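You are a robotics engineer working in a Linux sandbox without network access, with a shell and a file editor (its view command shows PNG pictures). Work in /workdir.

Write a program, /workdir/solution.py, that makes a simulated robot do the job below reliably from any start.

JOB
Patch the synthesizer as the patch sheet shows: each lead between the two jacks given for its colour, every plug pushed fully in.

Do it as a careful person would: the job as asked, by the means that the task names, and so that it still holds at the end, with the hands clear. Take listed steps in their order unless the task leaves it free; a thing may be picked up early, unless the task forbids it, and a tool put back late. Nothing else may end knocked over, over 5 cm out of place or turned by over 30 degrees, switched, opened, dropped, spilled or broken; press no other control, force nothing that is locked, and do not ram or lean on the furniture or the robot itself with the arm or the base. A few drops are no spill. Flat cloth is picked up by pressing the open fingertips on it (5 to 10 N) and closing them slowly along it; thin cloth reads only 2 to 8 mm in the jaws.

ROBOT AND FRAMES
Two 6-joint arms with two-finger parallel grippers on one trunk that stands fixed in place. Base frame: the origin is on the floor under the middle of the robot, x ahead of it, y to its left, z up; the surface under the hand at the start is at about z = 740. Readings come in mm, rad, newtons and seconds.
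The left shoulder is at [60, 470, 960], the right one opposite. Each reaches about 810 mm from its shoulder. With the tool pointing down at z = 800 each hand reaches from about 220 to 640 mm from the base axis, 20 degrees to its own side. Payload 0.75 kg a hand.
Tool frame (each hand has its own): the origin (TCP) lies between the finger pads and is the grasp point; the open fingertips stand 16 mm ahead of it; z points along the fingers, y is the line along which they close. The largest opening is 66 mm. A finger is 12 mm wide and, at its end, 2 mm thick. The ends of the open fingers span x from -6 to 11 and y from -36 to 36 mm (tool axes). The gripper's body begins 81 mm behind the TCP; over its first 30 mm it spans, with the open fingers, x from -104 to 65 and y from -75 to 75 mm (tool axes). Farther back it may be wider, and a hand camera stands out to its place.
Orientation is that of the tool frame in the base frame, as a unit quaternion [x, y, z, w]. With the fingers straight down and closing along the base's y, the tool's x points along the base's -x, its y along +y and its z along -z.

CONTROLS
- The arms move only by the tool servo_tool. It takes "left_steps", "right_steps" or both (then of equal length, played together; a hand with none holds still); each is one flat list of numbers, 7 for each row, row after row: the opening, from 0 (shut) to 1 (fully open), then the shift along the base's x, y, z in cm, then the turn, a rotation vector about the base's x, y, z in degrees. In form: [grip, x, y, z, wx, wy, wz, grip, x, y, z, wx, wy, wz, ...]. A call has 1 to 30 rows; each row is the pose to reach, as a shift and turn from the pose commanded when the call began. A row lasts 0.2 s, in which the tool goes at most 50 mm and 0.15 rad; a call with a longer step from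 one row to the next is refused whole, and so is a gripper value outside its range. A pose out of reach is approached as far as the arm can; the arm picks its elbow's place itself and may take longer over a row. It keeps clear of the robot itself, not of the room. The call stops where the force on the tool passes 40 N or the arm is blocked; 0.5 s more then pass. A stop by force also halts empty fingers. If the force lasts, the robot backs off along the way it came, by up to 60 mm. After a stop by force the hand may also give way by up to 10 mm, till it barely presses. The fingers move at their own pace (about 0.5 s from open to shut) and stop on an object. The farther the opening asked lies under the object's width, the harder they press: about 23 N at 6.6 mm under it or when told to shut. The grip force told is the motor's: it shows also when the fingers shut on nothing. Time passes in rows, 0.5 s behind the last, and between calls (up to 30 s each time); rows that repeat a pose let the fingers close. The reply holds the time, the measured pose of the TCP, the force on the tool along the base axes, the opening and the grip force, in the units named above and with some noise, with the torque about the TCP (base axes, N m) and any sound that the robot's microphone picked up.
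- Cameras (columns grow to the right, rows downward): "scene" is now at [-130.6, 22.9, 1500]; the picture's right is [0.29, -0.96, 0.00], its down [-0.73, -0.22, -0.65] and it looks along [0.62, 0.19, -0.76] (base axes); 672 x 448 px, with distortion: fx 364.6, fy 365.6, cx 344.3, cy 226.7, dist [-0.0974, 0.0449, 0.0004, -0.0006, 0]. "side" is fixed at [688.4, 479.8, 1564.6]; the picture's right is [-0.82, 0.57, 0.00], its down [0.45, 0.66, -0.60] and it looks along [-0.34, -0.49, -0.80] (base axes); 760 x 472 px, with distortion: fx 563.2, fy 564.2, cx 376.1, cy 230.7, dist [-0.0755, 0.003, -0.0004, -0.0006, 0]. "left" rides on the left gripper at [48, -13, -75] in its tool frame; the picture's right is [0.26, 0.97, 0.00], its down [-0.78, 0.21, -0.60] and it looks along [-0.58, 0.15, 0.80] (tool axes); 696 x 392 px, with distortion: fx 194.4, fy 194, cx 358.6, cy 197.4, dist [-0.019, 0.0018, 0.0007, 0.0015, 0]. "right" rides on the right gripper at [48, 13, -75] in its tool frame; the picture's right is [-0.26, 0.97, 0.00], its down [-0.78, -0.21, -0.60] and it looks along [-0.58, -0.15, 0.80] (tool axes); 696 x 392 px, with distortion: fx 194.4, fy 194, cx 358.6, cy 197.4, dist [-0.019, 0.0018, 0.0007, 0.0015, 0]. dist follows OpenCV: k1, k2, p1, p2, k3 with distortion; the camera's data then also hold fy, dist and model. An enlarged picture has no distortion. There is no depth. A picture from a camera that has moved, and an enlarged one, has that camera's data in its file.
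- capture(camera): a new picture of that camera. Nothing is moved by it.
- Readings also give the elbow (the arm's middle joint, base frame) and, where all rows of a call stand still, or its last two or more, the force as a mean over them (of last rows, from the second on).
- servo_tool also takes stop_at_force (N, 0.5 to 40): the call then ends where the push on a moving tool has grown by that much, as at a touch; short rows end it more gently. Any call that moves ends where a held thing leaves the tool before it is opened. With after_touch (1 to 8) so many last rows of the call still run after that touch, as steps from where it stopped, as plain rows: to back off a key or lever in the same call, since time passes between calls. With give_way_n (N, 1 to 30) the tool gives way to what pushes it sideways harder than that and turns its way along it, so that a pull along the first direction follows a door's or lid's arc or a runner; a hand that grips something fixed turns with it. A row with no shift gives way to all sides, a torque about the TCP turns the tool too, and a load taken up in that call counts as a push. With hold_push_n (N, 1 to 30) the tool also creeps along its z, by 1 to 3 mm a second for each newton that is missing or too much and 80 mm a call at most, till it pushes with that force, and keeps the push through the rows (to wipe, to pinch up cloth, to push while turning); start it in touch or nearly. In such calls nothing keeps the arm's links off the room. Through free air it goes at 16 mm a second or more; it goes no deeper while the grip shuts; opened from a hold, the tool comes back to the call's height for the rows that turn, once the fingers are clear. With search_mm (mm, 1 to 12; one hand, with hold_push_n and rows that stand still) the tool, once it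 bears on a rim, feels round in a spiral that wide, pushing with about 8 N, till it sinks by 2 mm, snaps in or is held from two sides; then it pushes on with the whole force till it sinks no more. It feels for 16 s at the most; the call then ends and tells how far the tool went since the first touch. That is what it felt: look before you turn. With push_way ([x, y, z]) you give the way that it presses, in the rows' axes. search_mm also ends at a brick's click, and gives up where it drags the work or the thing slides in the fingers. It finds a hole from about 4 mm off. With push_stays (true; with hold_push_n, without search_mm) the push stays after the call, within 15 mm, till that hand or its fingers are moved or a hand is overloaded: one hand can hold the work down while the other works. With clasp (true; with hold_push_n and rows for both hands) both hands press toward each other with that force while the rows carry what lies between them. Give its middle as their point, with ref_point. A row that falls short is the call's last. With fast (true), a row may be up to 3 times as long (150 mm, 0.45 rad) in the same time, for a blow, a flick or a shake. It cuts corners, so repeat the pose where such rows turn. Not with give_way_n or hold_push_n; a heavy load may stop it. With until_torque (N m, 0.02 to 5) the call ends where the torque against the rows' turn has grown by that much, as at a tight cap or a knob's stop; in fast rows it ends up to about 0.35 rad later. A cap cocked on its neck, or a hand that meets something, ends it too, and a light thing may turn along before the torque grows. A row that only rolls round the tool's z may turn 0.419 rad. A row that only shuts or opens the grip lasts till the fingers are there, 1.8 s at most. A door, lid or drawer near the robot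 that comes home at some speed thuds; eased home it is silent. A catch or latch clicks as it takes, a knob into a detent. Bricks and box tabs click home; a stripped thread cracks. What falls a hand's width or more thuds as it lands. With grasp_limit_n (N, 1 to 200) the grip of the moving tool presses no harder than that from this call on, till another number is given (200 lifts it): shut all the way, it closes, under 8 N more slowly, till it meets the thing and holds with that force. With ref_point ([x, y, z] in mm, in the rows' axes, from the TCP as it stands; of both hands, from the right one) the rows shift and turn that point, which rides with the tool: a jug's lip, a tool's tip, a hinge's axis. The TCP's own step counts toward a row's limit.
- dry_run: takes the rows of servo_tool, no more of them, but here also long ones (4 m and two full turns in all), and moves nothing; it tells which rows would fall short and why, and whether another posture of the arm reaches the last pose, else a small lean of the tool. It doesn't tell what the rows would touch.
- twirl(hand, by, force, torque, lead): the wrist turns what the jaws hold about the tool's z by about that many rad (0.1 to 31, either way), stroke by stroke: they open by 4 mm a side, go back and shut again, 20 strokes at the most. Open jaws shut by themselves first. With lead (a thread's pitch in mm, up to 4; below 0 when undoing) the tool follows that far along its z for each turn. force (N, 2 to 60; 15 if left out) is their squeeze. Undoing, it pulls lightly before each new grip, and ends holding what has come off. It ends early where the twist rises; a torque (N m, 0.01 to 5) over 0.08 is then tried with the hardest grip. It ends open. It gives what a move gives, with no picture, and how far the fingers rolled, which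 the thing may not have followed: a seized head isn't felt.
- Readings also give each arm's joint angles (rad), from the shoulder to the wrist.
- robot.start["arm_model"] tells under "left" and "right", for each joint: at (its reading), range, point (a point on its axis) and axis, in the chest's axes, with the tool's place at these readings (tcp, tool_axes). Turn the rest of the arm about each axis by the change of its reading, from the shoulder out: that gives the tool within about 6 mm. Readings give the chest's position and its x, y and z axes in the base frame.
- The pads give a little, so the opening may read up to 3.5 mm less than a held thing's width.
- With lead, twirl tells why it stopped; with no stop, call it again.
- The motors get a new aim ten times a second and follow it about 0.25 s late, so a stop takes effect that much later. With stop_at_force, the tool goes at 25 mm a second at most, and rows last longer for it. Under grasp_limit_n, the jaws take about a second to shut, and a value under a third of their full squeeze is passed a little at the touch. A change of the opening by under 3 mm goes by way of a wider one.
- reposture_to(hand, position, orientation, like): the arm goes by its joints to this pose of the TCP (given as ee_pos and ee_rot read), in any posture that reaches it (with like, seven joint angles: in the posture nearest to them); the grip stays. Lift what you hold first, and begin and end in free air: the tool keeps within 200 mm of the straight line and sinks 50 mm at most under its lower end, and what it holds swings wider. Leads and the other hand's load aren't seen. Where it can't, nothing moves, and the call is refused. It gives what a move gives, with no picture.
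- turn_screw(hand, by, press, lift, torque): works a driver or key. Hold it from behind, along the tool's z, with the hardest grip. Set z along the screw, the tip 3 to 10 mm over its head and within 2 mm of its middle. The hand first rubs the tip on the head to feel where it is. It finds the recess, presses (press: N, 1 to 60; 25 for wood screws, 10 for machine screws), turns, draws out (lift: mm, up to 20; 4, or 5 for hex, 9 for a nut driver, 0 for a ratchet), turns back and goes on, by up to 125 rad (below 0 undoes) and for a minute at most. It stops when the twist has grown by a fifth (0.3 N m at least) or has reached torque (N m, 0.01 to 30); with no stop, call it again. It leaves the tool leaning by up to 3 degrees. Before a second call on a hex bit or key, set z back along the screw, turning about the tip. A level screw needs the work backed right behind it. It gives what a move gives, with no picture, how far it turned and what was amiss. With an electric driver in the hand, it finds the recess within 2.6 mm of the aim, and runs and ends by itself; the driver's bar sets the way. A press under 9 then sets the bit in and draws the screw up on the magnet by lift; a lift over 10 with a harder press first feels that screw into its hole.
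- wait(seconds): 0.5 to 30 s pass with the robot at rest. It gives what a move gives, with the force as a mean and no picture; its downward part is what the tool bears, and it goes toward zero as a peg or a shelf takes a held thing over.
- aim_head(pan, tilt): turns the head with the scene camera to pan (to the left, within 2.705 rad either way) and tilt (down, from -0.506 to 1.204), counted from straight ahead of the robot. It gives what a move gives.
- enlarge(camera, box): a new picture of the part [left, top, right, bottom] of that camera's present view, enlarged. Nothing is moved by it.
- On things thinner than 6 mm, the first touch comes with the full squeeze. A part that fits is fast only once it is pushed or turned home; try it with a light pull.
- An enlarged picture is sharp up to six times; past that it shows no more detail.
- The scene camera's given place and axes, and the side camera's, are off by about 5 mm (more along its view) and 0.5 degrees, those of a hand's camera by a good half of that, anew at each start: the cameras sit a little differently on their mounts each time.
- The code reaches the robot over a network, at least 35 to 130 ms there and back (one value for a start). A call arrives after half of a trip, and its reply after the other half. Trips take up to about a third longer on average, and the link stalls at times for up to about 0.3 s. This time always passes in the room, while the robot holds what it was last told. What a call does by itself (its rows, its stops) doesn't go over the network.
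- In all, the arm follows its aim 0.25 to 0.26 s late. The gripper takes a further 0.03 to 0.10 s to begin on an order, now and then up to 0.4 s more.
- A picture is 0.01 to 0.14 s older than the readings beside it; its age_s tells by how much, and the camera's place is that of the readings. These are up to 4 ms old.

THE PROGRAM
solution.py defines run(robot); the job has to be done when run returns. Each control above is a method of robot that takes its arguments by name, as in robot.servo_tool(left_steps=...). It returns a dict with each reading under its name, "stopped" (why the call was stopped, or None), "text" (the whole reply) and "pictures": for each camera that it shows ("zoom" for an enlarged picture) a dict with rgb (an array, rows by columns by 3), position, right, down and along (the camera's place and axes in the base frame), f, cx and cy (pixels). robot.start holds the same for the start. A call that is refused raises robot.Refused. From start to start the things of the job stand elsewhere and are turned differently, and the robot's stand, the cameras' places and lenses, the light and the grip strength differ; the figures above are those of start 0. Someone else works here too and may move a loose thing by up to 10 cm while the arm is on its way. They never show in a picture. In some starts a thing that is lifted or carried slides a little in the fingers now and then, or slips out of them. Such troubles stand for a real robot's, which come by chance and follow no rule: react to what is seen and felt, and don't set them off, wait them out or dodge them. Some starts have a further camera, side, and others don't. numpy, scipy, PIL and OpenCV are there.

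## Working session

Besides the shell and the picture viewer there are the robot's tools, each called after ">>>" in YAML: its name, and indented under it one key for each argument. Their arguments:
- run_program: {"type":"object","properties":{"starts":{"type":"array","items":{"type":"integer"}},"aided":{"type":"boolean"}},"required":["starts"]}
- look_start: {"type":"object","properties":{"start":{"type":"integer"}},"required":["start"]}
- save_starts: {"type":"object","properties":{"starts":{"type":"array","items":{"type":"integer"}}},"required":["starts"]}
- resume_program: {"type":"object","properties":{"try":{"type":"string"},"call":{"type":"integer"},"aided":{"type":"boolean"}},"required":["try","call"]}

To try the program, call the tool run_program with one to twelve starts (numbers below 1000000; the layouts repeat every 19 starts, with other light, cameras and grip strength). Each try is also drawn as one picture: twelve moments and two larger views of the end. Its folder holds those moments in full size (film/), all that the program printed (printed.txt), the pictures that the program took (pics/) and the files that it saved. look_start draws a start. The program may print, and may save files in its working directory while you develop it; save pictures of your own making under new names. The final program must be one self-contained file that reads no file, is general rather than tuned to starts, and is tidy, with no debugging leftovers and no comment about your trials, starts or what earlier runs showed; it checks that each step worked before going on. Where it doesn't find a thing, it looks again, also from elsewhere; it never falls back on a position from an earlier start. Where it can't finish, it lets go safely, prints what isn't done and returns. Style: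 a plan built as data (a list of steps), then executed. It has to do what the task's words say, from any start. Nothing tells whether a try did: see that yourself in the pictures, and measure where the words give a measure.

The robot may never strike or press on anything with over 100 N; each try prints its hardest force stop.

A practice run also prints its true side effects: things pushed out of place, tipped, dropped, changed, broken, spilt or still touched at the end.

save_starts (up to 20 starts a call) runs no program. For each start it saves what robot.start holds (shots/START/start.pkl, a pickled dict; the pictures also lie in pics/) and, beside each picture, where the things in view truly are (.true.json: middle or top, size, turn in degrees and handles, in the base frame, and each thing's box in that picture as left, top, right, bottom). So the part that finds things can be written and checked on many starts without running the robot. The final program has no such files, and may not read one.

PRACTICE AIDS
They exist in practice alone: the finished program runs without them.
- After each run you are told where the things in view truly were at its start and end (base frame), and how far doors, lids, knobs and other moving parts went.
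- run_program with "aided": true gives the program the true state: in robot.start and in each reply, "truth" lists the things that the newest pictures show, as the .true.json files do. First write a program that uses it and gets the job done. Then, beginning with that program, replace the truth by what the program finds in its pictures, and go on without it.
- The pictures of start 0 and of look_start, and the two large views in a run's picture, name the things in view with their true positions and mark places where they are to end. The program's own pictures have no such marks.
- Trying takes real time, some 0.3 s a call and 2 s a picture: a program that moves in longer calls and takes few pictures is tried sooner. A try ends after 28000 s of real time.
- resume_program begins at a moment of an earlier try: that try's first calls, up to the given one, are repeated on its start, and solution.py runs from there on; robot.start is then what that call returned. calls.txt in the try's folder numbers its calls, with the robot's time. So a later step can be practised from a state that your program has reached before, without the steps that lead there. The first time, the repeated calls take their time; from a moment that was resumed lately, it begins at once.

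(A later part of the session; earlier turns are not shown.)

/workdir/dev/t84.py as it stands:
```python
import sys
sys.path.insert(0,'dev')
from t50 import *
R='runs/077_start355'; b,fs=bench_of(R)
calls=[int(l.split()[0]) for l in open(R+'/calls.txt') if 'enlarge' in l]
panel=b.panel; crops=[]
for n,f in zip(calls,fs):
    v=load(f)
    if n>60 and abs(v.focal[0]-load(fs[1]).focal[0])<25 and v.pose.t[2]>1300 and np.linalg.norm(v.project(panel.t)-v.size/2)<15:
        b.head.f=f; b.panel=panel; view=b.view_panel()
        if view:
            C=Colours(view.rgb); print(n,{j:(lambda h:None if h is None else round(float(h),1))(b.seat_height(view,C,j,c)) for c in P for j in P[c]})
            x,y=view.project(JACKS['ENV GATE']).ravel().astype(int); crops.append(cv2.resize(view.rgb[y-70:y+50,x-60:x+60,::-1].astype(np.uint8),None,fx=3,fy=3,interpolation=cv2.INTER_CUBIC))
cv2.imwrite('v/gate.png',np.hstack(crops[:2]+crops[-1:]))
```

```bash
cd /workdir && cat src/80_job.py
```

```text
# ---------------------------------------------------------------- the job

Choice = namedtuple("Choice", "cost hand plug grasp jack")
Step = namedtuple("Step", "colour jacks ends")

# The tries that a step has, and how many more are used up by one that searches in vain or tugs at the synthesizer.
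TRIES, FORFEIT = 20, 2

# The ways to set a lead's free end down, one after the other: how far toward its own jack, where along
# the panel's y, and by how many degrees the hand rolls, so that the cable hangs to that side.
LANDINGS = [(35, -185, 0), (130, -160, 40), (-130, -160, -40), (80, -185, 40)]

# How hard the free end may be to take up after each of these landings, and what is assumed where it doesn't show.
BEARABLE_COSTS, UNSEEN_COST = (7, 8, 9, 10, 14, 14, 14, 20, 30, 30, 30, 30), 12


class Patcher:
    def __init__(self, robot):
        self.robot = robot
        self.troubles = (Setback, robot.Refused, np.linalg.LinAlgError, cv2.error)
        self.hands = [Hand(robot, name) for name in ("left", "right")]
        self.bench = Bench(robot)
        self.tries_left, self.tried, self.landings = {}, [], cycle(LANDINGS)

    def let_go(self, hand):
        """Opens the fingers a little, draws them off whatever they are at and parks the hand."""
        for rise in (20, -5, 60):
            try:
                if hand.grip < RELEASE_OPENING:
                    hand.set_grip(RELEASE_OPENING)
                if hand.pose.t[2] < PANEL_Z + ARCH_HEIGHT:
                    hand.draw_back(rise)
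                hand.park()
                return
            except self.troubles as trouble:
                print(f"Drawing back: {trouble}")
                log('SETBACK let_go', trouble) #DEV
                snapshot(self) #DEV

    def attempt(self, action, subject):
        """Does one thing; whatever comes of it, the hands are clear afterwards."""
        try:
            action(subject)
        except self.troubles as trouble:
            print(f"Setback: {trouble}")
            log('SETBACK', trouble, truth(getattr(subject, 'colour', ''))) #DEV
            snapshot(self) #DEV
        for hand in self.hands:
            self.let_go(hand)

    def calibrate(self, hand):
        """Shows the panel to the hand's camera, to tie the hand's readings to the scene camera's."""
        bench, held = self.bench, held_plug()
        for module in ("LFO", "OSC", "CLOCK") if hand.name == "left" else ("FILTER", "ENV", "AMP"):
            jack = f"{module} OUT"
            stance = best_stance(hand, bench, held, None, jack)
            if stance:
                pose = bench.panel @ jack_axes(jack, stance.facing) @ upright(held, HOVER + [20, 0, 5])
                hand.travel(hand.raised(pose, PANEL_Z + 130), hand.raised(pose))
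                tool = hand.over_panel(hand.look(held.at(0), 2), bench.picture, bench.panel.inv() @ hand.pose, True)
                if tool:
                    hand.chain.calibrate(hand.joints, bench.panel @ tool)
                    hand.take(hand.reply)
                    log('drift', hand.name, hand.chain.shift, np.degrees(hand.chain.error[3:])) #DEV
                    return

    def review(self, plan):
        """Notes which of the plan's jacks hold their plug, where it is not home, and which leads are trapped."""
        bench = self.bench
        view = bench.view_panel() or bench.find_panel()
        colours, wanted = Colours(view.rgb), {jack: step.colour for step in plan for jack in step.jacks}
        heights = {jack: bench.seat_height(view, colours, jack, colour) for jack, colour in wanted.items()}
        before = set(bench.seated) #DEV
        bench.seated = {jack: wanted[jack] for jack in wanted if heights[jack] is not None}
        bench.proud = {jack: heights[jack] for jack in bench.seated if heights[jack] > 1.9}
        bench.trapped = [colour for colour in HUES
                         if colour not in bench.seated.values() and bench.runs_under(view, colours, colour)]
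        log('GONE', before ^ set(bench.seated), bench.proud) if bench.proud or before != set(bench.seated) else None #DEV

    def far_eyes(self):
        yield self.bench.head
        if "side" in self.robot.start["pictures"]:
            yield Eye(self.robot, "side").tied_to(self.bench.panel)

    def viewpoints(self):
        """The cameras to look for a plug with, one after the other."""
        yield from self.far_eyes()
        for hand, x in product(self.hands, (self.bench.panel.t[0], 260)):
            lookout = Pose(rotation([0, -0.5, 0]) @ hand.rest.R, [x, 0.35 * hand.rest.t[1], hand.rest.t[2]])
            hand.travel(hand.raised(lookout))
            yield Eye(self.robot, hand.name, hand.pose @ hand.mount)
            hand.park()

    def stances(self, hand, step, held=held_plug()):
        """How the hand would face each open jack of a step, if it can."""
        stances = {jack: best_stance(hand, self.bench, held, step.colour, jack)
                   for jack in step.jacks if jack not in self.bench.seated}
        log(' stances', hand.name, {j: (round(s.cost, 1), round(np.degrees(s.facing) - 90)) for j, s in stances.items() if s}) #DEV
        return {jack: stance for jack, stance in stances.items() if stance}

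    def best_choice(self, step, plugs):
        """The best way to go on with these plugs, or None; without a jack if the plug must first be laid elsewhere.

        A lead's first plug goes to the harder jack, since its second one has to be taken as it lies.
        """
        stances = {hand: self.stances(hand, step) for hand in self.hands}
        if not any(stances.values()):
            raise Setback(f"no hand can get at the jacks of the {step.colour} lead")
        hardship = {jack: np.mean([min(own[jack].cost, 8) if jack in own else 8 for own in stances.values()])
                    for jack in step.jacks}
        choices = []
        for hand, (plug, crowding) in product(self.hands, plugs):
            doubt = 30 * crowding + 20 * max(plug.misfit - 0.45, 0)
            doubt += 2 * self.tries_at(plug, self.hands) + 5 * self.tries_at(plug, [hand])
            grasp = best_grasp(hand, self.bench, plug, self.tilts(step))
            for jack, stance in self.stances(hand, step, grasp.held).items() if grasp else ():
                cost = stance.cost + 0.5 * (max(hardship.values()) - hardship[jack])
                choices.append(Choice(doubt + grasp.cost + cost, hand, plug, grasp, jack))
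            if grasp := best_grasp(hand, self.bench, plug, MOVING_TILTS):
                choices.append(Choice(doubt + grasp.cost + 17, hand, plug, grasp, None))
            elif raking := plug.misfit < 0.5 and best_raking(hand, self.bench, plug):
                choices.append(Choice(doubt + raking.cost + 40, hand, plug, raking, None))
        return min(choices, key=lambda choice: choice.cost, default=None)

    def tilts(self, step):
        """An anchored lead springs back when its plug is laid elsewhere, so that plug is rather swivelled."""
        return PLUGGING_TILTS if self.anchor(step) is None else SWIVELLING_TILTS

    def anchor(self, step):
        """Where one end of a step's lead is plugged in, or None."""
        return next((self.bench.panel(JACKS[jack]) for jack in step.jacks if jack in self.bench.seated), None)

    def tries_at(self, plug, hands):
        return sum(tried.hand in hands and np.linalg.norm(plug.middle - tried.plug.middle) < 20 for tried in self.tried)

    def choices(self, step):
        """The best choice for a plug that stands proud of its jack, then for the loose ones from each viewpoint."""
        bench = self.bench
        for jack in set(step.jacks) & set(bench.proud):
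            log('UNPLUG', jack) #DEV
            self.tries_left[step] -= FORFEIT
            del bench.seated[jack]
            yield self.best_choice(step, [Loose(Plug(bench.panel(JACKS[jack]) + bench.proud[jack] * UP, -UP), 0)])
            bench.seated[jack] = step.colour
        doubtful = [tried.plug for tried in self.tried if tried.plug.misfit > 0.5]
        shunned = [plug for plug in doubtful if self.tries_at(plug, self.hands) > 1]
        for worst in (0.62, 0.8):
            for eye in self.viewpoints():
                if plugs := bench.loose_plugs(eye, step.colour, worst, shunned):
                    log(' eye', eye.camera, [round(float(p.crowding), 2) for p in plugs], 'truth', truth(step.colour)) #DEV
                    yield self.best_choice(step, plugs)

    def choose(self, step):
        choice = next(filter(None, self.choices(step)), None)
        if choice is None:
            self.tried.clear()
            self.tries_left[step] -= FORFEIT
            raise Setback(f"no {step.colour} plug can be found and grasped")
        log(' choice', choice.hand.name, choice.plug.at(-11), describe(choice.plug), *(['RAKE'] if isinstance(choice.grasp, Raking) else ['tilt', round(tilt_of(choice.grasp.held)), choice.grasp.side]), round(choice.grasp.cost, 1), choice.jack) #DEV
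        self.tried.append(choice)
        for hand in self.hands:
            hand.park()
        return choice

    def hoisting(self, hand):
        """The way up, to peel a lead off whatever holds it, and on to where it hangs before the synthesizer."""
        x, y, z = self.bench.panel.inv()(hand.pose.t)
        place = self.bench.panel([x, min(y, -140), z])
        place[0] = max(place[0], self.bench.edge + 80)
        return [hand.raised(hand.pose, TABLE_Z + 220), hand.raised(Pose(hand.pose.R, place), TABLE_Z + 310)]

    def lower(self, hand, held, step, shunned):
        """Lowers a held plug to the table; a free lead is laid out behind it. Returns the pose that it chose."""
        anchor = self.anchor(step)
        takers = [taker for taker in self.hands if self.stances(taker, step)] or self.hands
        for held in (held_plug(tilt_of(held)), held_plug()):
            if pose := best_laying(hand, self.bench, held, anchor, takers, shunned):
                break
        else:
            raise Setback(f"there is no place to lay the {step.colour} plug")
        log(' lay down', pose(held.middle), describe(held.moved(pose))) #DEV
        path = [hand.raised(hand.pose, PANEL_Z + 70)]
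        if anchor is None:
            path = [*self.hoisting(hand), *[hand.raised(laying_start(pose, held))] * 3]
        hand.travel(*path, hand.raised(pose, TABLE_Z + 90), pace=20)
        hand.move(pose, pace=10)
        hand.ease_off()
        return pose

    def lay_down(self, hand, held, step):
        """Lays a held plug where it can be grasped better, and anew if its lead could slide off the table."""
        shunned = []
        for _ in range(4):
            shunned.append(self.lower(hand, held, step, shunned))
            if self.anchor(step) is not None or not hand.holds_plug() or not self.bench.overhangs(step.colour):
                return

    def set_straight(self, hand, held, step):
        """Swivels the held plug of an anchored lead if it needs that. Returns it as it is held then."""
        anchor = self.anchor(step)
        if anchor is not None and abs(tilt_of(held)) < 80 and not fit_for_plugging(held, 14):
            if poses := best_swivelling(hand, self.bench, held, anchor):
                log(' SWIVEL', round(tilt_of(held))) #DEV
                return swivel(hand, step.colour, held, poses)
        return held

    def free_end_cost(self, insertion, step):
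        """How hard it would be to take the lead's other plug to its jack, as it lies now.

        It must not lie on the panel, where the fingers would take up other leads with it.
        """
        bench = self.bench
        bench.seated[insertion.jack] = step.colour
        try:
            for eye in self.far_eyes():
                if plugs := bench.loose_plugs(eye, step.colour, 0.55, [insertion.held.moved(insertion.hand.pose)]):
                    choice = self.best_choice(step, plugs)
                    log(' LANDED', eye.camera, plugs[0].plug.at(-11), describe(plugs[0].plug), round(float(plugs[0].crowding), 2), choice and (choice.jack, round(choice.grasp.cost, 1), round(choice.cost, 1)), truth(step.colour)) #DEV
                    if choice is None or choice.plug.middle[2] > PANEL_Z:
                        return np.inf
                    return choice.grasp.cost if choice.jack else choice.cost
            log(' LANDED unseen', truth(step.colour)) #DEV
            return UNSEEN_COST
        finally:
            del bench.seated[insertion.jack]

    def carry(self, insertion, step):
        """Brings the plug over its jack. On the way, a lead's free end is set down in front of the synthesizer."""
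        hand, x = insertion.hand, JACKS[insertion.jack][0]
        hover, near = insertion.pose(HOVER), hand.raised(insertion.pose(HOVER + [-35, 0, 15]))
        if self.anchor(step) is not None:
            hand.travel(hand.raised(hand.pose.toward(near, 0.3), near.t[2]), near, hover, pace=20)
            return
        toward, way_up = np.sign(np.mean([JACKS[jack][0] for jack in step.jacks]) - x), self.hoisting(hand)
        for (aside, y, roll), bearable in zip(self.landings, BEARABLE_COSTS):
            R = rotation(np.radians(toward * roll) * insertion.frame.R[:, 0]) @ hover.R
            over = hand.raised(Pose(R, self.bench.panel([x + toward * aside, y, 0])), TABLE_Z + 300)
            way_down = [hand.raised(over.shifted(-70 * UP)), near]
            hand.travel(*way_up, over, over, over, *way_down, hover, pace=20)
            if not hand.holds_plug() or self.free_end_cost(insertion, step) < bearable:
                return
            insertion.check_grip()
            way_up = [*way_down[::-1], over]

    def plug_in(self, step):
        """Plugs one more end of a lead in, or moves it to where that can be done."""
        bench = self.bench
        _, hand, plug, grasp, jack = self.choose(step)
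        if isinstance(grasp, Raking):
            rake(hand, step.colour, plug, grasp)
            return
        try:
            held = pick(hand, bench, step.colour, plug, grasp, [self.tilts(step)] * bool(jack) + [MOVING_TILTS])
        except self.troubles:
            bench.seated.update(dict.fromkeys(set(step.jacks) & set(bench.proud), step.colour))
            raise
        if step.colour in bench.trapped:
            draw_out(hand, bench, step.colour, plug)
        held = self.set_straight(hand, held, step) if jack else held
        stance = jack and fit_for_plugging(held) and best_stance(hand, bench, held, step.colour, jack)
        if stance:
            insertion = Insertion(hand, bench, step.colour, jack, held, stance.facing)
            try:
                self.carry(insertion, step)
                insertion.run()
                bench.seated[jack] = step.colour
                self.tried, self.landings = [], cycle(LANDINGS)
                return
            except self.troubles as trouble:
                print(f"At {jack}: {trouble}")
                log('SETBACK insertion', trouble, truth(step.colour)) #DEV
                snapshot(self) #DEV
                held = insertion.held
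                if insertion.tip()[2] < -3:
                    hand.lift(20)
        if hand.holds_plug():
            self.lay_down(hand, held, step)

    def done(self, step):
        return len(set(step.jacks) & set(self.bench.seated) - set(self.bench.proud)) >= step.ends

    def carry_out(self, plan):
        """Works on the first step that the panel doesn't show done, till no such step has a try left."""
        self.tries_left = dict.fromkeys(plan, TRIES)
        self.review(plan)
        while step := next((step for step in plan if self.tries_left[step] > 0 and not self.done(step)), None):
            log('STEP', step, clock()) #DEV
            self.tries_left[step] -= 1
            self.attempt(self.plug_in, step)
            self.review(plan)


def make_plan(patch):
    """The steps in order.

    The leads go from left to right, so that no plug bars the way to a later jack. But a short one, whose cable
    stands upright, goes before the neighbour that would sag over its jacks.
    """
    def rank(colour):
        left, right = sorted(JACKS[jack][0] for jack in patch[colour])
        return left - 70 * (right - left < 70)

    return [Step(colour, patch[colour], ends) for colour in sorted(patch, key=rank) for ends in (1, 2)]


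def run(robot):
    patcher = Patcher(robot)
    plan = []
    try:
        for hand in patcher.hands:
            hand.park()
        patcher.bench.find_panel()
        patcher.bench.find_edge()
        plan = make_plan(patcher.bench.read_patch())
        for hand in patcher.hands:
            patcher.attempt(patcher.calibrate, hand)
        patcher.carry_out(plan)
    except patcher.troubles as trouble:
        print(f"Giving up: {trouble}")
    patched = [step.colour for step in plan if step.ends == 2 and patcher.done(step)]
    missing = [colour for colour in HUES if colour not in patched]
    print("Not patched: " + ", ".join(missing) if missing else "Every lead is patched.")
```

```bash
cd /workdir && cat src/70_insert.py src/50_hand.py
```

```text
# ---------------------------------------------------------------- plugging in

# The strokes with which the tip feels for the hole: from and to, the way the hand faces, and how far aside.
STROKES = [(0.5, 4.5, 0.0), (-3.5, 1.5, 0.0), (-2.0, 4.0, 1.1), (-2.0, 4.0, -1.1)]

# How the jack is swept clear of cables after each failed push: degrees from the way the hand faces, and how far.
SWEEPS = [(180, 46), (0, 36), (180, 66), (135, 51), (-135, 51), (180, 66)]


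class Insertion:
    """Brings a held plug into a jack. Places are in the jack's axes: x the way the hand faces, z up."""

    def __init__(self, hand, bench, colour, jack, held, facing):
        self.hand, self.bench, self.colour, self.jack, self.held = hand, bench, colour, jack, held
        self.on_panel = jack_axes(jack, facing)
        self.frame = bench.panel @ self.on_panel

    def pose(self, tip):
        return self.frame @ upright(self.held, np.array(tip, float))

    def tip(self):
        return self.frame.inv()(self.hand.pose(self.held.tip))

    def check_grip(self, sight=None):
        self.held = check_held(self.hand, self.colour, self.held, sight)
        if not fit_for_plugging(self.held, 23):
            raise Setback(f"the {self.colour} plug turned in the fingers")

    def sight(self, rough, zoom=2.0):
        """Sees the plug and the panel in one picture, which ties the jack to the arm's readings."""
        hand = self.hand
        sight = Sight(hand, self.colour, self.held.at(np.clip(USUAL_TILT - tilt_of(self.held), 0, PIN)), zoom)
        self.check_grip(sight)
        guess = self.on_panel @ self.frame.inv() @ hand.pose
        tool = hand.over_panel(sight.view, self.bench.picture, guess, rough)
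        before = self.tip() #DEV
        if tool is None or np.linalg.norm(tool.t - guess.t) > 30:
            log(' lost', tool and tool.t - guess.t) #DEV
            return False
        self.frame = hand.pose @ tool.inv() @ self.on_panel
        log(' tip', before, '->', self.tip(), truth(self.colour)) #DEV
        return True

    def find_jack(self):
        for aside, zoom in ((0, 2.0), (0, 1.3), (12, 1.3), (-12, 1.3)):
            if aside:
                self.hand.move(self.pose(HOVER + [0, aside, 8]))
            if self.sight(rough=True, zoom=zoom):
                return
        raise Setback("the hand's camera does not find the panel")

    def line_up(self):
        """Brings the tip close over the jack; higher where the camera would else graze the panel."""
        for _ in range(3):
            over = (7 + 1.7 * max(22 - tilt_of(self.held), 0)) * UP
            self.hand.move(self.pose(over))
            if self.sight(rough=False) and np.linalg.norm(self.tip() - over) < 4:
                return
        raise Setback(f"the {self.colour} plug does not come to rest over its jack")

    def press(self, tip, force):
        self.hand.press(self.pose(tip), self.held.tip, -force * self.frame.R[:, 2])
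        log('  press', np.array(tip), force, '->', self.tip(), self.hand.force, self.hand.heard) #DEV
        if not self.hand.holds_plug():
            raise Setback(f"the {self.colour} plug slipped out of the fingers")

    def sinks(self):
        """Whether the pin goes on down where it is."""
        tip = self.tip()
        self.press([*tip[:2], -8], 2)
        return self.tip()[2] < max(min(tip[2] - 1.2, -3), -5)

    def stroke(self, start, end, aside):
        """Sets the tip on the panel and slides it forward. Returns whether it dropped into the jack."""
        place = np.array([start, aside])
        for height in (3.0, 2.0):
            self.hand.move(self.pose([*place, height]))
            log('  lower', self.tip(), self.hand.force) #DEV
        self.press([*(1.5 * place - 0.5 * self.tip()[:2]), -2], 0.5)
        level, stride = 0.0, 1.5
        for _ in range(9):
            tip = self.tip()
            if tip[2] < level - 1.1:
                if self.sinks():
                    return True
                level = self.tip()[2]
            if tip[0] > end or stride > 4:
                break
            level = min(max(level, tip[2]), 0.6)
            self.press([tip[0] + stride, 1.5 * aside - 0.5 * tip[1], min(tip[2], level) - 0.2], 2.5)
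            stride = 1.5 if self.tip()[0] > tip[0] + 0.5 else stride + 1
        return False

    def push(self):
        """Pushes harder and harder till the plug snaps. Returns whether it is home.

        One that snaps only under a hard push, and short of its depth, bears on a cable.
        """
        hand = self.hand
        middle = self.tip()[:2]
        for force in (7, 12, 16, 20, 24, 28):
            self.press([*middle, np.clip(self.tip()[2] - 2, -PIN - 1, -8)], force)
            if "snap" in hand.heard or self.tip()[2] > -4 or np.linalg.norm(self.tip()[:2] - middle) > 3:
                break
        home = "snap" in hand.heard and (force < 20 or self.tip()[2] < 0.3 - PIN)
        log('PINCHED') if "snap" in hand.heard and not home else None #DEV
        if home:
            self.press([*middle, self.tip()[2] - 1], 10)
        hand.press(hand.pose, self.held.tip, -UP)
        return home

    def sweep(self, angle, length):
        """Draws the pin across the jack, as far as the hand has room, to take cables from under the plug."""
        poses = map(self.pose, np.outer(np.arange(-14, length + 1, 5), heading(np.radians(angle))))
        poses = [pose for pose in poses if awkwardness(self.hand, self.bench, [pose], RELEASE_OPENING) < np.inf]
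        if poses:
            self.hand.move(poses[0].shifted(10 * UP), poses[0], poses[-1], poses[-1].shifted(9 * UP))
            log('  sweep', angle, len(poses), self.tip(), self.hand.force) #DEV

    def run(self):
        misses = 0
        self.find_jack()
        for sweep in SWEEPS:
            self.line_up()
            self.hand.heard = ""
            sunk = any(self.stroke(*stroke) for stroke in STROKES)
            if sunk and self.push():
                self.hand.press_home(15)
                return
            self.hand.lift(10 - self.tip()[2])
            misses += not sunk
            if misses == 2:
                break
            self.sweep(*sweep)
        raise Setback(f"the {self.colour} plug does not go into its jack")
# ---------------------------------------------------------------- the hands

def enlarged(robot, camera, size, middle, zoom):
    """A new picture round a pixel of a camera's view."""
    extent = np.round(size / zoom)
    corner = np.clip(np.round(np.ravel(middle) - extent / 2), 0, size - extent)
    reply = robot.enlarge(camera=camera, box=[int(n) for n in (*corner, *(corner + extent))])
    return View(reply["pictures"]["zoom"])


def row_count(a, b, pace, turn):
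    return int(max(np.linalg.norm(b.t - a.t) / pace, np.linalg.norm(rotvec(b.R @ a.R.T)) / turn)) + 1


def rows_through(targets, pace, turn=0.12):
    """Poses along straight lines through the targets, without the first, at most pace mm and turn rad apart."""
    poses = []
    for a, b in zip(targets, targets[1:]):
        count = row_count(a, b, pace, turn)
        poses += [a.toward(b, (i + 1) / count) for i in range(count)]
    return poses


class Hand:
    """One arm with its gripper and camera.

    The robot is spoken to by the chain of its motors; all else goes by a calibrated one.
    A joint sticks until its aim leads it by its friction band, so the hand keeps
    track of where in that band each aim lies, and takes up the slack as it sets off.
    """

    def __init__(self, robot, name):
        self.robot, self.name = robot, name
        self.motors, self.chain = Chain(robot.start, name), Chain(robot.start, name)
        self.take(robot.start)
        self.aim, self.slack, self.offset = self.joints, np.zeros(6), np.zeros(6)
        self.aim_known = False
        self.heard = ""
        self.lens = View(robot.start["pictures"][name])
        self.mount = fit_mount(self.lens, self.pose.inv() @ self.lens.pose)
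        self.grip = FULL_OPENING
        self.rest = Pose(axes(-UP, [-1, 0, 0]), [300, 420 if name == "left" else -420, TABLE_Z + 260])

    def take(self, reply):
        """Takes in a reply's readings; the finer reading of the tool's place sharpens the joint angles."""
        self.reply = reply
        coarse = self.reading("joint angles")[self.chain.moving]
        read = Pose(Rotation.from_quat(self.reading("ee_rot")).as_matrix(), self.reading("ee_pos"))
        miss, J = self.motors.miss(coarse, read)
        self.joints = coarse + np.linalg.solve(J.T @ J + 100 ** 2 * np.eye(6), J.T @ miss)
        self.pose = self.chain.pose(self.joints)
        self.opening = float(self.reading("grip_width"))
        self.force = self.reading("force")

    def reading(self, what):
        return np.array(self.reply[f"{self.name}_{what}"], float)

    def send(self, aims):
        """Gives the joints these aims, one to a row."""
        command = self.motors.pose(self.aim)
        poses = rows_through([command, *map(self.motors.pose, aims)], 48, 0.145)
        for part in np.array_split(poses, -(-len(poses) // 30)):
            rows = [[self.grip / FULL_OPENING, *(pose.t - command.t) / 10, *np.degrees(rotvec(pose.R @ command.R.T))]
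                    for pose in part]
            self.take(self.robot.servo_tool(**{f"{self.name}_steps": np.ravel(rows).tolist()}))
            self.heard += str(self.reply.get("heard", ""))
            if self.reply["stopped"] or "out of reach" in self.reply["text"]:
                self.aim, self.aim_known = self.joints, False
                raise Setback(self.reply["stopped"] or f"the {self.name} hand fell short")
            command = part[-1]
        self.aim = aims[-1]
        self.robot.aims.append((self.robot.n, self.name, self.aim, self.joints, self.force, self.reading('ft_torque'))) #DEV

    def follow(self, path, strain=None):
        """Goes through joint angles: in free air, or against something with this strain in the joints."""
        start, aims = self.joints, []
        for before, joints in zip([start, *path], path):
            step = joints - before
            self.slack = self.slack + 0.8 * np.minimum(np.abs(step) / 0.002, 1) ** 2 * (np.sign(step) - self.slack)
            self.offset = self.offset * np.exp(-np.abs(step).max())
            sag, band = self.chain.friction(joints)
            aims.append(joints + sag + band * self.slack + self.offset + (0 if strain is None else strain))
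        self.send(aims + aims[-1:])
        if strain is None and not self.touches():
            lead = self.aim - self.joints - sag
            slid = (self.joints - start) * np.sign(step) > 0.1 * band + 0.0005
            self.slack = np.where(slid, np.sign(step), np.clip((lead - self.offset) / band, -1, 1))
            self.offset = np.clip(self.offset + 0.6 * (lead - band * self.slack - self.offset), -0.012, 0.012)

    def joints_at(self, pose, near=None):
        joints = self.chain.solve(pose, near)
        if joints is None or self.chain.room(joints) < 0:
            raise Setback(f"the {self.name} hand can't reach")
        return joints

    def move(self, *targets, pace=4.0, strain=None):
        """Goes in straight lines."""
        path = [self.joints]
        for pose in rows_through([self.pose, *targets], pace):
            path.append(self.joints_at(pose, path[-1]))
        self.follow(path[1:], strain)

    def travel(self, *targets, pace=35.0):
        """Goes by its joints, which is sure to stay within their limits."""
        path, before = [self.joints], self.pose
        for target in targets:
            joints = self.joints_at(target)
            count = max(row_count(before, target, pace, 0.12), int(np.abs(joints - path[-1]).max() / 0.2))
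            path += list(np.linspace(path[-1], joints, count + 1)[1:])
            before = target
        self.follow(path[1:])

    def press(self, target, point, force):
        """Goes to a pose, pushing with a force at a point of the tool."""
        self.move(target, strain=self.chain.strain(self.joints, point, force))

    def press_home(self, force):
        """A leaning plug bears on its edge: the fingers open to let it straighten, then press it once more."""
        self.set_grip(RELEASE_OPENING)
        self.set_grip(0)
        log('  home1', self.pose.t, self.force, self.opening) #DEV
        if self.holds_plug():
            self.press(self.pose.shifted(-UP), GRIP_POINT, -force * UP)
            log('  home2', self.pose.t, self.force, self.heard) #DEV
            self.press(self.pose, GRIP_POINT, -UP)

    def lift(self, height):
        """Goes straight up by a little, which makes a light pull. A plug that is fast is pressed back and let go."""
        start = self.pose
        self.move(start.shifted(height * UP), pace=7)
        log('  lift', round(self.pose.t[2] - start.t[2] - height, 1), self.force) #DEV
        if self.pose.t[2] < start.t[2] + height - 11:
            self.offset = np.zeros(6)
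            self.move(start, strain=0)
            if self.holds_plug() and start.t[2] > PANEL_Z:
                self.press_home(20)
            self.set_grip(RELEASE_OPENING)
            raise Setback(f"the plug in the {self.name} hand does not come up")

    def ease_off(self):
        """Takes the push off fingertips that bear hard on something."""
        if self.force[2] > 1.5 * TOUCH_FORCE:
            self.move(self.pose.shifted(0.5 * UP), strain=0)

    def draw_back(self, rise):
        """Backs off by steps. An end of the crossbar that a cable holds back is turned forward and down, to shed it."""
        back = -self.pose.R[:, 2]
        path = [self.pose.shifted(by * back) for by in (6, 14, 24)] if self.aim_known else [self.pose]
        target, steps, turns = path[-1], 6, 3
        while steps:
            target = target.shifted(15 * back * [1, 1, 0] + rise / 6 * UP)
            self.travel(*map(self.raised, [*path, target]), pace=20)
            path, steps = [], steps - 1
            twist = self.reading("ft_torque") @ self.pose.R[:, 0]
            log('HOOKED', round(twist, 2), self.pose.t - target.t, self.force) if abs(twist) > 0.22 else None #DEV
            if abs(twist) > HOOKED_TORQUE and turns:
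                target = self.pose.nudged(np.sign(twist) * np.array([0, 0, 0, 20, 0, -25]))
                path, steps, turns = [target], max(steps + 1, 4), turns - 1

    def set_grip(self, grip):
        self.grip = grip
        self.send([self.aim] * 3)

    def touches(self):
        return self.force[2] > TOUCH_FORCE

    def holds_plug(self):
        return abs(self.opening - HELD_OPENING) < HELD_SLACK

    def raised(self, pose, z=0.0):
        """The pose at least at a height, drawn in and turned toward the resting pose as far as the arm needs."""
        pose = pose.shifted(max(z - pose.t[2], 0) * UP)
        inward = unit((self.chain.points[1] - self.chain.wrist(pose)) * [1, 1, 0])
        for drawn, turned in sorted(product(range(13), repeat=2), key=sum):
            easier = pose.toward(Pose(self.rest.R, pose.t), turned / 12).shifted(20 * drawn * inward)
            if self.chain.ease(easier) > 0.5:
                break
        return easier

    def at_rest(self):
        return np.linalg.norm(self.pose.t - self.rest.t) < 30

    def park(self):
        """Goes up and aside, out of the scene camera's view."""
        if not self.at_rest():
            self.travel(self.raised(self.pose, TABLE_Z + 190), self.rest, pace=45)
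        if not self.aim_known:
            like = np.zeros(7)
            like[self.chain.moving] = self.aim = self.joints_at(self.rest)
            pose = self.motors.pose(self.aim)
            self.take(self.robot.reposture_to(hand=self.name, position=pose.t.tolist(), like=like.tolist(),
                                              orientation=Rotation.from_matrix(pose.R).as_quat().tolist()))
            self.offset, self.aim_known = np.zeros(6), True

    def look(self, point, zoom):
        """An enlarged picture round a point given in the tool's axes."""
        return enlarged(self.robot, self.name, self.lens.size, self.lens.pixels(self.mount.inv()(point)), zoom)

    def over_panel(self, view, picture, tool, rough):
        """The tool's pose in the panel's axes, from a close or a rough guess of it; None if the panel doesn't show."""
        hidden = finger_mask(view, self.mount, self.opening, 0.4) | Colours(view.rgb).leads(margin=2)
        spread, reaches = np.array([8, 8, 8, 4, 4, 4.0]), (64, 20, 6, 3) if rough else (20, 6, 3)
        around, neighbours = product((0, -20, 20), (0, -25, 25), [0]), product((0, -56, 56), [0], [0])
        for shifts in (around, neighbours) if rough else ([0],):
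            tool, agree = max((track_panel(view, tool.shifted(shift), self.mount, picture, spread, reaches, hidden)
                               for shift in shifts), key=lambda found: found[1])
        log(' agree', agree) #DEV
        return tool if agree >= 12 else None


class Sight:
    """What a hand's camera shows of a lead; plugs are given in the tool's axes."""

    def __init__(self, hand, colour, point, zoom):
        self.mount, self.view = hand.mount, hand.look(point, zoom)
        self.colours = Colours(self.view.rgb)
        self.cover = self.colours.cover(colour)
        self.fingers = finger_mask(self.view, hand.mount, hand.opening, 0.4)
        self.hidden = self.fingers | self.colours.leads(but=colour)

    def fit(self, guess, spread):
        guess = guess.moved(self.mount.inv())
        return fit_plug(self.view, self.cover, guess, guess.middle, spread, self.hidden).moved(self.mount)

    def search(self, guess, doubt):
        """The plug that shows within doubt (mm) of a guess, or None."""
        expected = guess.moved(self.mount.inv())
        plugs = []
        for pixel, way in plug_shapes(self.cover, self.view.focal[0] / expected.middle[2], 3):
            for sense in (1, -1):
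                ray, ways = slanted_ways(self.view, pixel, sense * way, (-30, 0, 30))
                middle = ray * np.linalg.norm(expected.middle)
                if np.linalg.norm(middle - expected.middle) < doubt + 10:
                    plugs += [self.fit(Plug(middle + w * BODY / 2, w).moved(self.mount), [doubt / 2, 8, 8, 15, 12])
                              for w in ways if w @ expected.way > 0.3]

        def unlikeness(plug):
            aside = np.linalg.norm(np.cross(plug.middle - guess.middle, unit(plug.middle - self.mount.t)))
            return plug.misfit + angle_between(plug.way, guess.way) / 300 + aside / (3 * doubt)

        log('   search', [(round(p.misfit, 2), int(angle_between(p.way, guess.way)), int(np.linalg.norm(p.middle - guess.middle))) for p in plugs]) #DEV
        return min((plug for plug in plugs if plug.misfit < 0.7), key=unlikeness, default=None)

    def plug(self, guess):
        """The plug that is expected close to a guess, or None."""
        plug = self.fit(guess, [4, 4, 4, 6, 6])
        if plug.misfit < 0.35:
            return plug
        plugs = [found for found in (plug, self.search(guess, 20)) if found and found.misfit < 0.7]
        return min(plugs, key=lambda found: found.misfit, default=None)

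    def tempered(self, seen, guess, trust=1.0):
        """A seen plug whose distance and slant, which show poorly, are drawn toward those of a guess."""
        ray = unit(seen.middle - self.mount.t)
        doubt = 1 - trust * np.interp(seen.misfit, [0.13, 0.4], [0.9, 0.25])
        slant = (seen.way + doubt * (guess.way - seen.way)) @ ray
        way = unit(seen.way - ray * (seen.way @ ray)) * np.sqrt(1 - slant ** 2) + slant * ray
        middle = seen.middle + doubt * ray * ((guess.middle - seen.middle) @ ray)
        return Plug(middle + way * BODY / 2, way, seen.misfit)
```

```bash
cd /workdir && cat dev/t50.py | head -40; grep -n "def seat_height" -A42 src/55_bench.py; cat build.sh; tail -5 runs/079_start379/calls.txt; ls runs/079_start379
```

```text
import sys,glob,json
sys.path.insert(0,'/workdir/dev')
import lib
from lib import *
lib.log=lambda *a:None
P=dict(purple=("CLOCK OUT","ENV GATE"),blue=("LFO OUT","FILTER CUTOFF"),red=("OSC OUT","FILTER IN"),green=("ENV OUT","AMP LEVEL"),yellow=("FILTER OUT","AMP IN"))
def load(f):
    d=json.load(open(f[:-3]+'json')); d['rgb']=cv2.imread(f)[...,::-1]; return View(d)
class H:
    def look(s,*a): return load(s.f)
def bench_of(R):
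    fs=[f for f in sorted(glob.glob(R+'/pics/*_zoom.png'),key=lambda f:int(f.split('/')[-1].split('_')[0]))]
    b=Bench(None); b.head=H(); b.panel,_=spot_panel(load(fs[0])); b.head.f=fs[1]; b.view_panel()
    return b,fs
if __name__=='__main__':
  for R in sys.argv[1:]:
    b,fs=bench_of(R); b.panel,_=spot_panel(load(fs[-1])); b.head.f=fs[-1]; v=b.view_panel()
    b.seated={j:c for c in P for j in P[c]}; c=Colours(v.rgb)
    print(R[-12:],' '.join('%5.2f'%b.seat_height(v,c,j,b.seated[j]) for j in b.seated))
123:    def seat_height(self, view, colours, jack, colour):
124-        """How far the plug in a jack stands out above its seat, or None if it isn't there.
125-
126-        A plug that is known to have gone in may be hidden by others; any other has to show clearly.
127-        """
128-        home, known = Plug(JACKS[jack], -UP), jack in self.seated
129-        hidden = colours.leads(but=colour)
130-        spine = view.project(home.at(np.linspace(-BODY, -8, 10)))
131-        if sample((colours.mask(colour) | hidden & known).astype(np.float32), spine).mean() < 0.6:
132-            return None
133-        to_camera = view.pose.inv()
134-        plug = fit_plug(view, colours.cover(colour), home.moved(to_camera), to_camera.R[:, 1],
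135-                        [0.02, 0.5, 4, 1, 0.1], hidden).moved(view.pose)
136-        log('  seat', jack, plug.shoulder - JACKS[jack], round(plug.misfit, 2)) #DEV
137-        if plug.misfit < (1.0 if known else 0.6) and -2 < plug.shoulder[2] < PIN:
138-            return plug.shoulder[2]
139-        return 0.0 if known else None
140-
141-    @staticmethod
142-    def runs_under(view, colours, colour):
143-        """Whether a lead passes out of sight at the synthesizer's outline and comes out again."""
144-        (x, y), margin = SYNTH_HALF, 10
145-        corners = list(product((-x - margin, x + margin), (-y - margin, y), (TABLE_Z - PANEL_Z, 0)))
146-        outline = cv2.convexHull(view.project(corners).astype(np.int32))
147-        within = cv2.fillConvexPoly(np.zeros(view.grey.shape, np.uint8), outline, 1)
148-        pieces, _ = ndimage.label(within & colours.mask(colour))
149-        return (np.bincount(pieces.ravel())[1:] > 20).sum() > 1
150-
151-    def level_under(self, view, pixel):
152-        """The heights of what may carry a thing that shows at a pixel."""
153-        x, y, _ = self.panel.inv()(view.on_level(pixel, PANEL_Z + PLUG_HALF)[0])
154-        gap = max(abs(x) - SYNTH_HALF[0], abs(y) - SYNTH_HALF[1])
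155-        return [PANEL_Z] * int(gap < 5) + [TABLE_Z] * int(gap > -15)
156-
157-    def loose_plugs(self, eye, colour, worst, shunned):
158-        """The plugs of a colour that a camera shows outside the jacks, other than the shunned ones."""
159-        wide = eye.look(TABLE_MIDDLE, 1150)
160-        colours = Colours(wide.rgb)
161-        if eye is self.head:
162-            self.overview, self.leads = wide, {but: colours.leads(but).astype(np.float32) for but in (None, colour)}
163-        cover = colours.cover(colour)
164-        foot = 25 - DIAGRAM_RISE
165-        sheet = self.diagram([[-230, foot, 0], [230, foot, 0], [230, 100, 0], [-230, 100, 0]])
#!/bin/bash
cd /workdir
python3 - "$@" <<'Q'
import sys,glob
parts=[open(f).read().rstrip('\n') for f in sorted(glob.glob('src/*.py'))]
open('dev/lib.py','w').write('\n\n\n'.join(parts)+'\n')
if sys.argv[1:]==['final']:
    open('solution.py','w').write('\n'.join(l for l in '\n\n\n'.join(parts).split('\n') if '#DEV' not in l)+'\n')
elif sys.argv[1:]!=['lib']:
    parts+=[open(f).read().rstrip('\n') for f in sys.argv[1:]]
    open('solution.py','w').write('\n\n\n'.join(parts)+'\n')
Q
546 806.2 s servo_tool
547 807.2 s servo_tool
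548 808.1 s servo_tool
549 813.3 s servo_tool
550 813.3 s enlarge
calls.txt
film
film.png
pics
printed.txt
solution.py
```

```bash
cd /workdir && ./build.sh lib && sed -i "s#^R='runs/077_start355'#R=sys.argv[1]#; s#JACKS\['ENV GATE'\]#JACKS[sys.argv[2]]#; s#v/gate.png',np.hstack(crops\[:2\]+crops\[-1:\])#v/gate'+R[-3:]+'.png',np.hstack(crops[:3]+crops[-1:])#" dev/t84.py && sed -i "s#print(n,{j:(lambda h:None if h is None else round(float(h),1))(b.seat_height(view,C,j,c)) for c in P for j in P\[c\]})#print(n,[(lambda h:None if h is None else round(float(h),1))(b.seat_height(view,C,j,c)) for c in P for j in P[c]])#" dev/t84.py && (python3 dev/t84.py runs/079_start379 "ENV GATE" > /tmp/a.txt & python3 dev/t84.py runs/079_start388 "FILTER IN" > /tmp/b.txt; wait; cat /tmp/a.txt; echo; head -16 /tmp/b.txt; tail -3 /tmp/b.txt); md5sum solution.py
```

```text
69 [None, -0.7, None, None, None, None, None, None, None, None]
109 [0.3, -0.7, None, None, None, None, None, None, None, None]
151 [0.3, -0.7, None, -0.6, None, None, None, None, None, None]
189 [0.4, -0.7, 0.1, -0.5, None, None, None, None, None, None]
208 [0.3, -0.7, 0.1, -0.5, None, None, None, None, None, None]
265 [0.4, -0.7, 0.4, -0.9, None, -0.7, None, None, None, None]
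308 [0.4, -0.7, 0.4, -0.8, 0.2, -0.7, None, None, None, None]
348 [0.4, -0.6, 0.4, -0.7, 0.3, -0.7, None, None, None, -0.7]
404 [0.4, -0.7, 0.4, None, 0.3, -0.7, None, None, 0.3, -0.7]
433 [0.4, -0.7, 0.4, None, 0.3, -0.7, None, None, 0.3, -0.8]
476 [0.4, -0.7, 0.4, -0.7, 0.4, -0.8, None, -0.6, 0.2, -0.8]
501 [0.4, 0.4, 0.3, -0.8, 0.4, -0.7, None, -0.7, 0.3, -0.8]
550 [0.4, 0.2, 0.3, None, 0.4, -0.7, -0.7, -0.7, 0.3, -0.7]

85 [0.5, None, None, None, None, None, None, None, None, None]
122 [0.4, -0.7, None, None, None, None, None, None, None, None]
163 [0.3, -0.7, 0.2, None, None, None, None, None, None, None]
203 [0.3, None, 0.2, -0.8, None, None, None, None, None, None]
243 [0.3, -0.6, 0.1, -0.6, 0.0, None, None, None, None, None]
283 [0.3, -0.5, 0.1, -0.4, 0.2, -0.6, None, None, None, None]
324 [0.3, -0.6, 0.1, -0.4, 0.1, -0.7, None, None, 0.2, None]
375 [0.3, -0.6, 0.2, -1.0, 0.0, None, None, None, 0.3, -0.7]
400 [0.3, -0.6, 0.2, -1.0, 0.0, None, None, None, 0.4, -0.7]
441 [0.3, -0.6, 0.1, -1.0, -0.0, None, None, -0.3, 0.4, -0.6]
480 [0.3, -0.7, 0.1, -1.0, 0.3, None, 0.3, -0.5, 0.4, -0.7]
483 [0.3, -0.7, 0.2, -1.1, 0.3, None, 0.3, -0.5, 0.4, -0.7]
486 [0.3, -0.7, 0.2, -1.1, 0.3, None, 0.3, -0.5, 0.4, -0.7]
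489 [0.3, -0.7, 0.2, -1.1, 0.3, None, 0.3, -0.5, 0.4, -0.7]
492 [0.3, -0.7, 0.1, -1.1, 0.3, None, 0.3, -0.5, 0.4, -0.7]
495 [0.3, -0.7, 0.2, -1.1, 0.3, None, 0.4, -0.5, 0.4, -0.7]
531 [0.3, -0.7, 0.2, -1.1, 0.3, None, 0.4, -0.5, 0.4, -0.6]
534 [0.3, -0.7, 0.2, -1.1, 0.3, None, 0.3, -0.5, 0.4, -0.6]
537 [0.3, -0.7, 0.2, -1.1, 0.3, None, 0.3, -0.5, 0.4, -0.7]
9a751b1f9e2cbcad809196f49fee9618  solution.py
```

```bash
cd /workdir && python3 - <<'E'
import cv2,numpy as np
a=cv2.imread('v/gate379.png');b=cv2.imread('v/gate388.png')
cv2.imwrite('v/gate.png',np.vstack([a,b]))
E
sed -n 474,503p runs/079_start379/calls.txt | tr '\n' ';'; cat dev/pics.py; python3 dev/pics.py runs/079_start379 476 501; python3 dev/t84.py runs/077_start355 "ENV GATE" | cut -c1-22 | tr '\n' ' '
```

```text
474 703.9 s servo_tool;475 708.7 s servo_tool;476 708.7 s enlarge;477 710.9 s enlarge;478 711.8 s enlarge;479 713.2 s enlarge;480 719.2 s servo_tool;481 719.2 s enlarge;482 721.2 s servo_tool;483 721.3 s enlarge;484 723.5 s servo_tool;485 723.5 s enlarge;486 724.9 s servo_tool;487 724.9 s enlarge;488 726.1 s servo_tool;489 726.1 s enlarge;490 727.7 s servo_tool;491 727.8 s enlarge;492 729.7 s servo_tool;493 729.8 s enlarge;494 731.5 s servo_tool;495 732.5 s servo_tool;496 733.6 s servo_tool;497 734.5 s servo_tool;498 735.5 s servo_tool;499 736.4 s servo_tool;500 740.8 s servo_tool;501 740.9 s enlarge;502 743.1 s enlarge;503 743.8 s enlarge;# pics.py RUN from to -> links v/cNNN.png for enlarge calls in the range
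import sys,glob,shutil
R='runs/'+sys.argv[1]; a,b=map(int,sys.argv[2:4])
fs=sorted(glob.glob(R+'/pics/*_zoom.png'),key=lambda f:int(f.split('/')[-1].split('_')[0]))
calls=[int(l.split()[0]) for l in open(R+'/calls.txt') if 'enlarge' in l]
for n,f in zip(calls,fs):
    if a<=n<=b: shutil.copy(f,f'v/c{n}.png'); print(f'v/c{n}.png',end=' ')
73 [None, 0.4, None, N 111 [0.0, 0.3, None, N 152 [0.2, 0.4, 0.1, No 190 [0.1, 0.3, 0.0, -0 230 [0.1, 0.2, -0.0, - 270 [0.1, 0.3, -0.1, - 310 [0.1, 0.3, -0.1, - 350 [0.0, 0.3, -0.1, - 375 [0.0, 0.3, -0.1, - 416 [0.0, 0.3, -0.1, - 454 [-0.0, 0.4, -0.1,  Traceback (most recent call last):
  File "/workdir/dev/pics.py", line 5, in <module>
    calls=[int(l.split()[0]) for l in open(R+'/calls.txt') if 'enlarge' in l]
                                      ~~~~^^^^^^^^^^^^^^^^
FileNotFoundError: [Errno 2] No such file or directory: 'runs/runs/079_start379/calls.txt'
```

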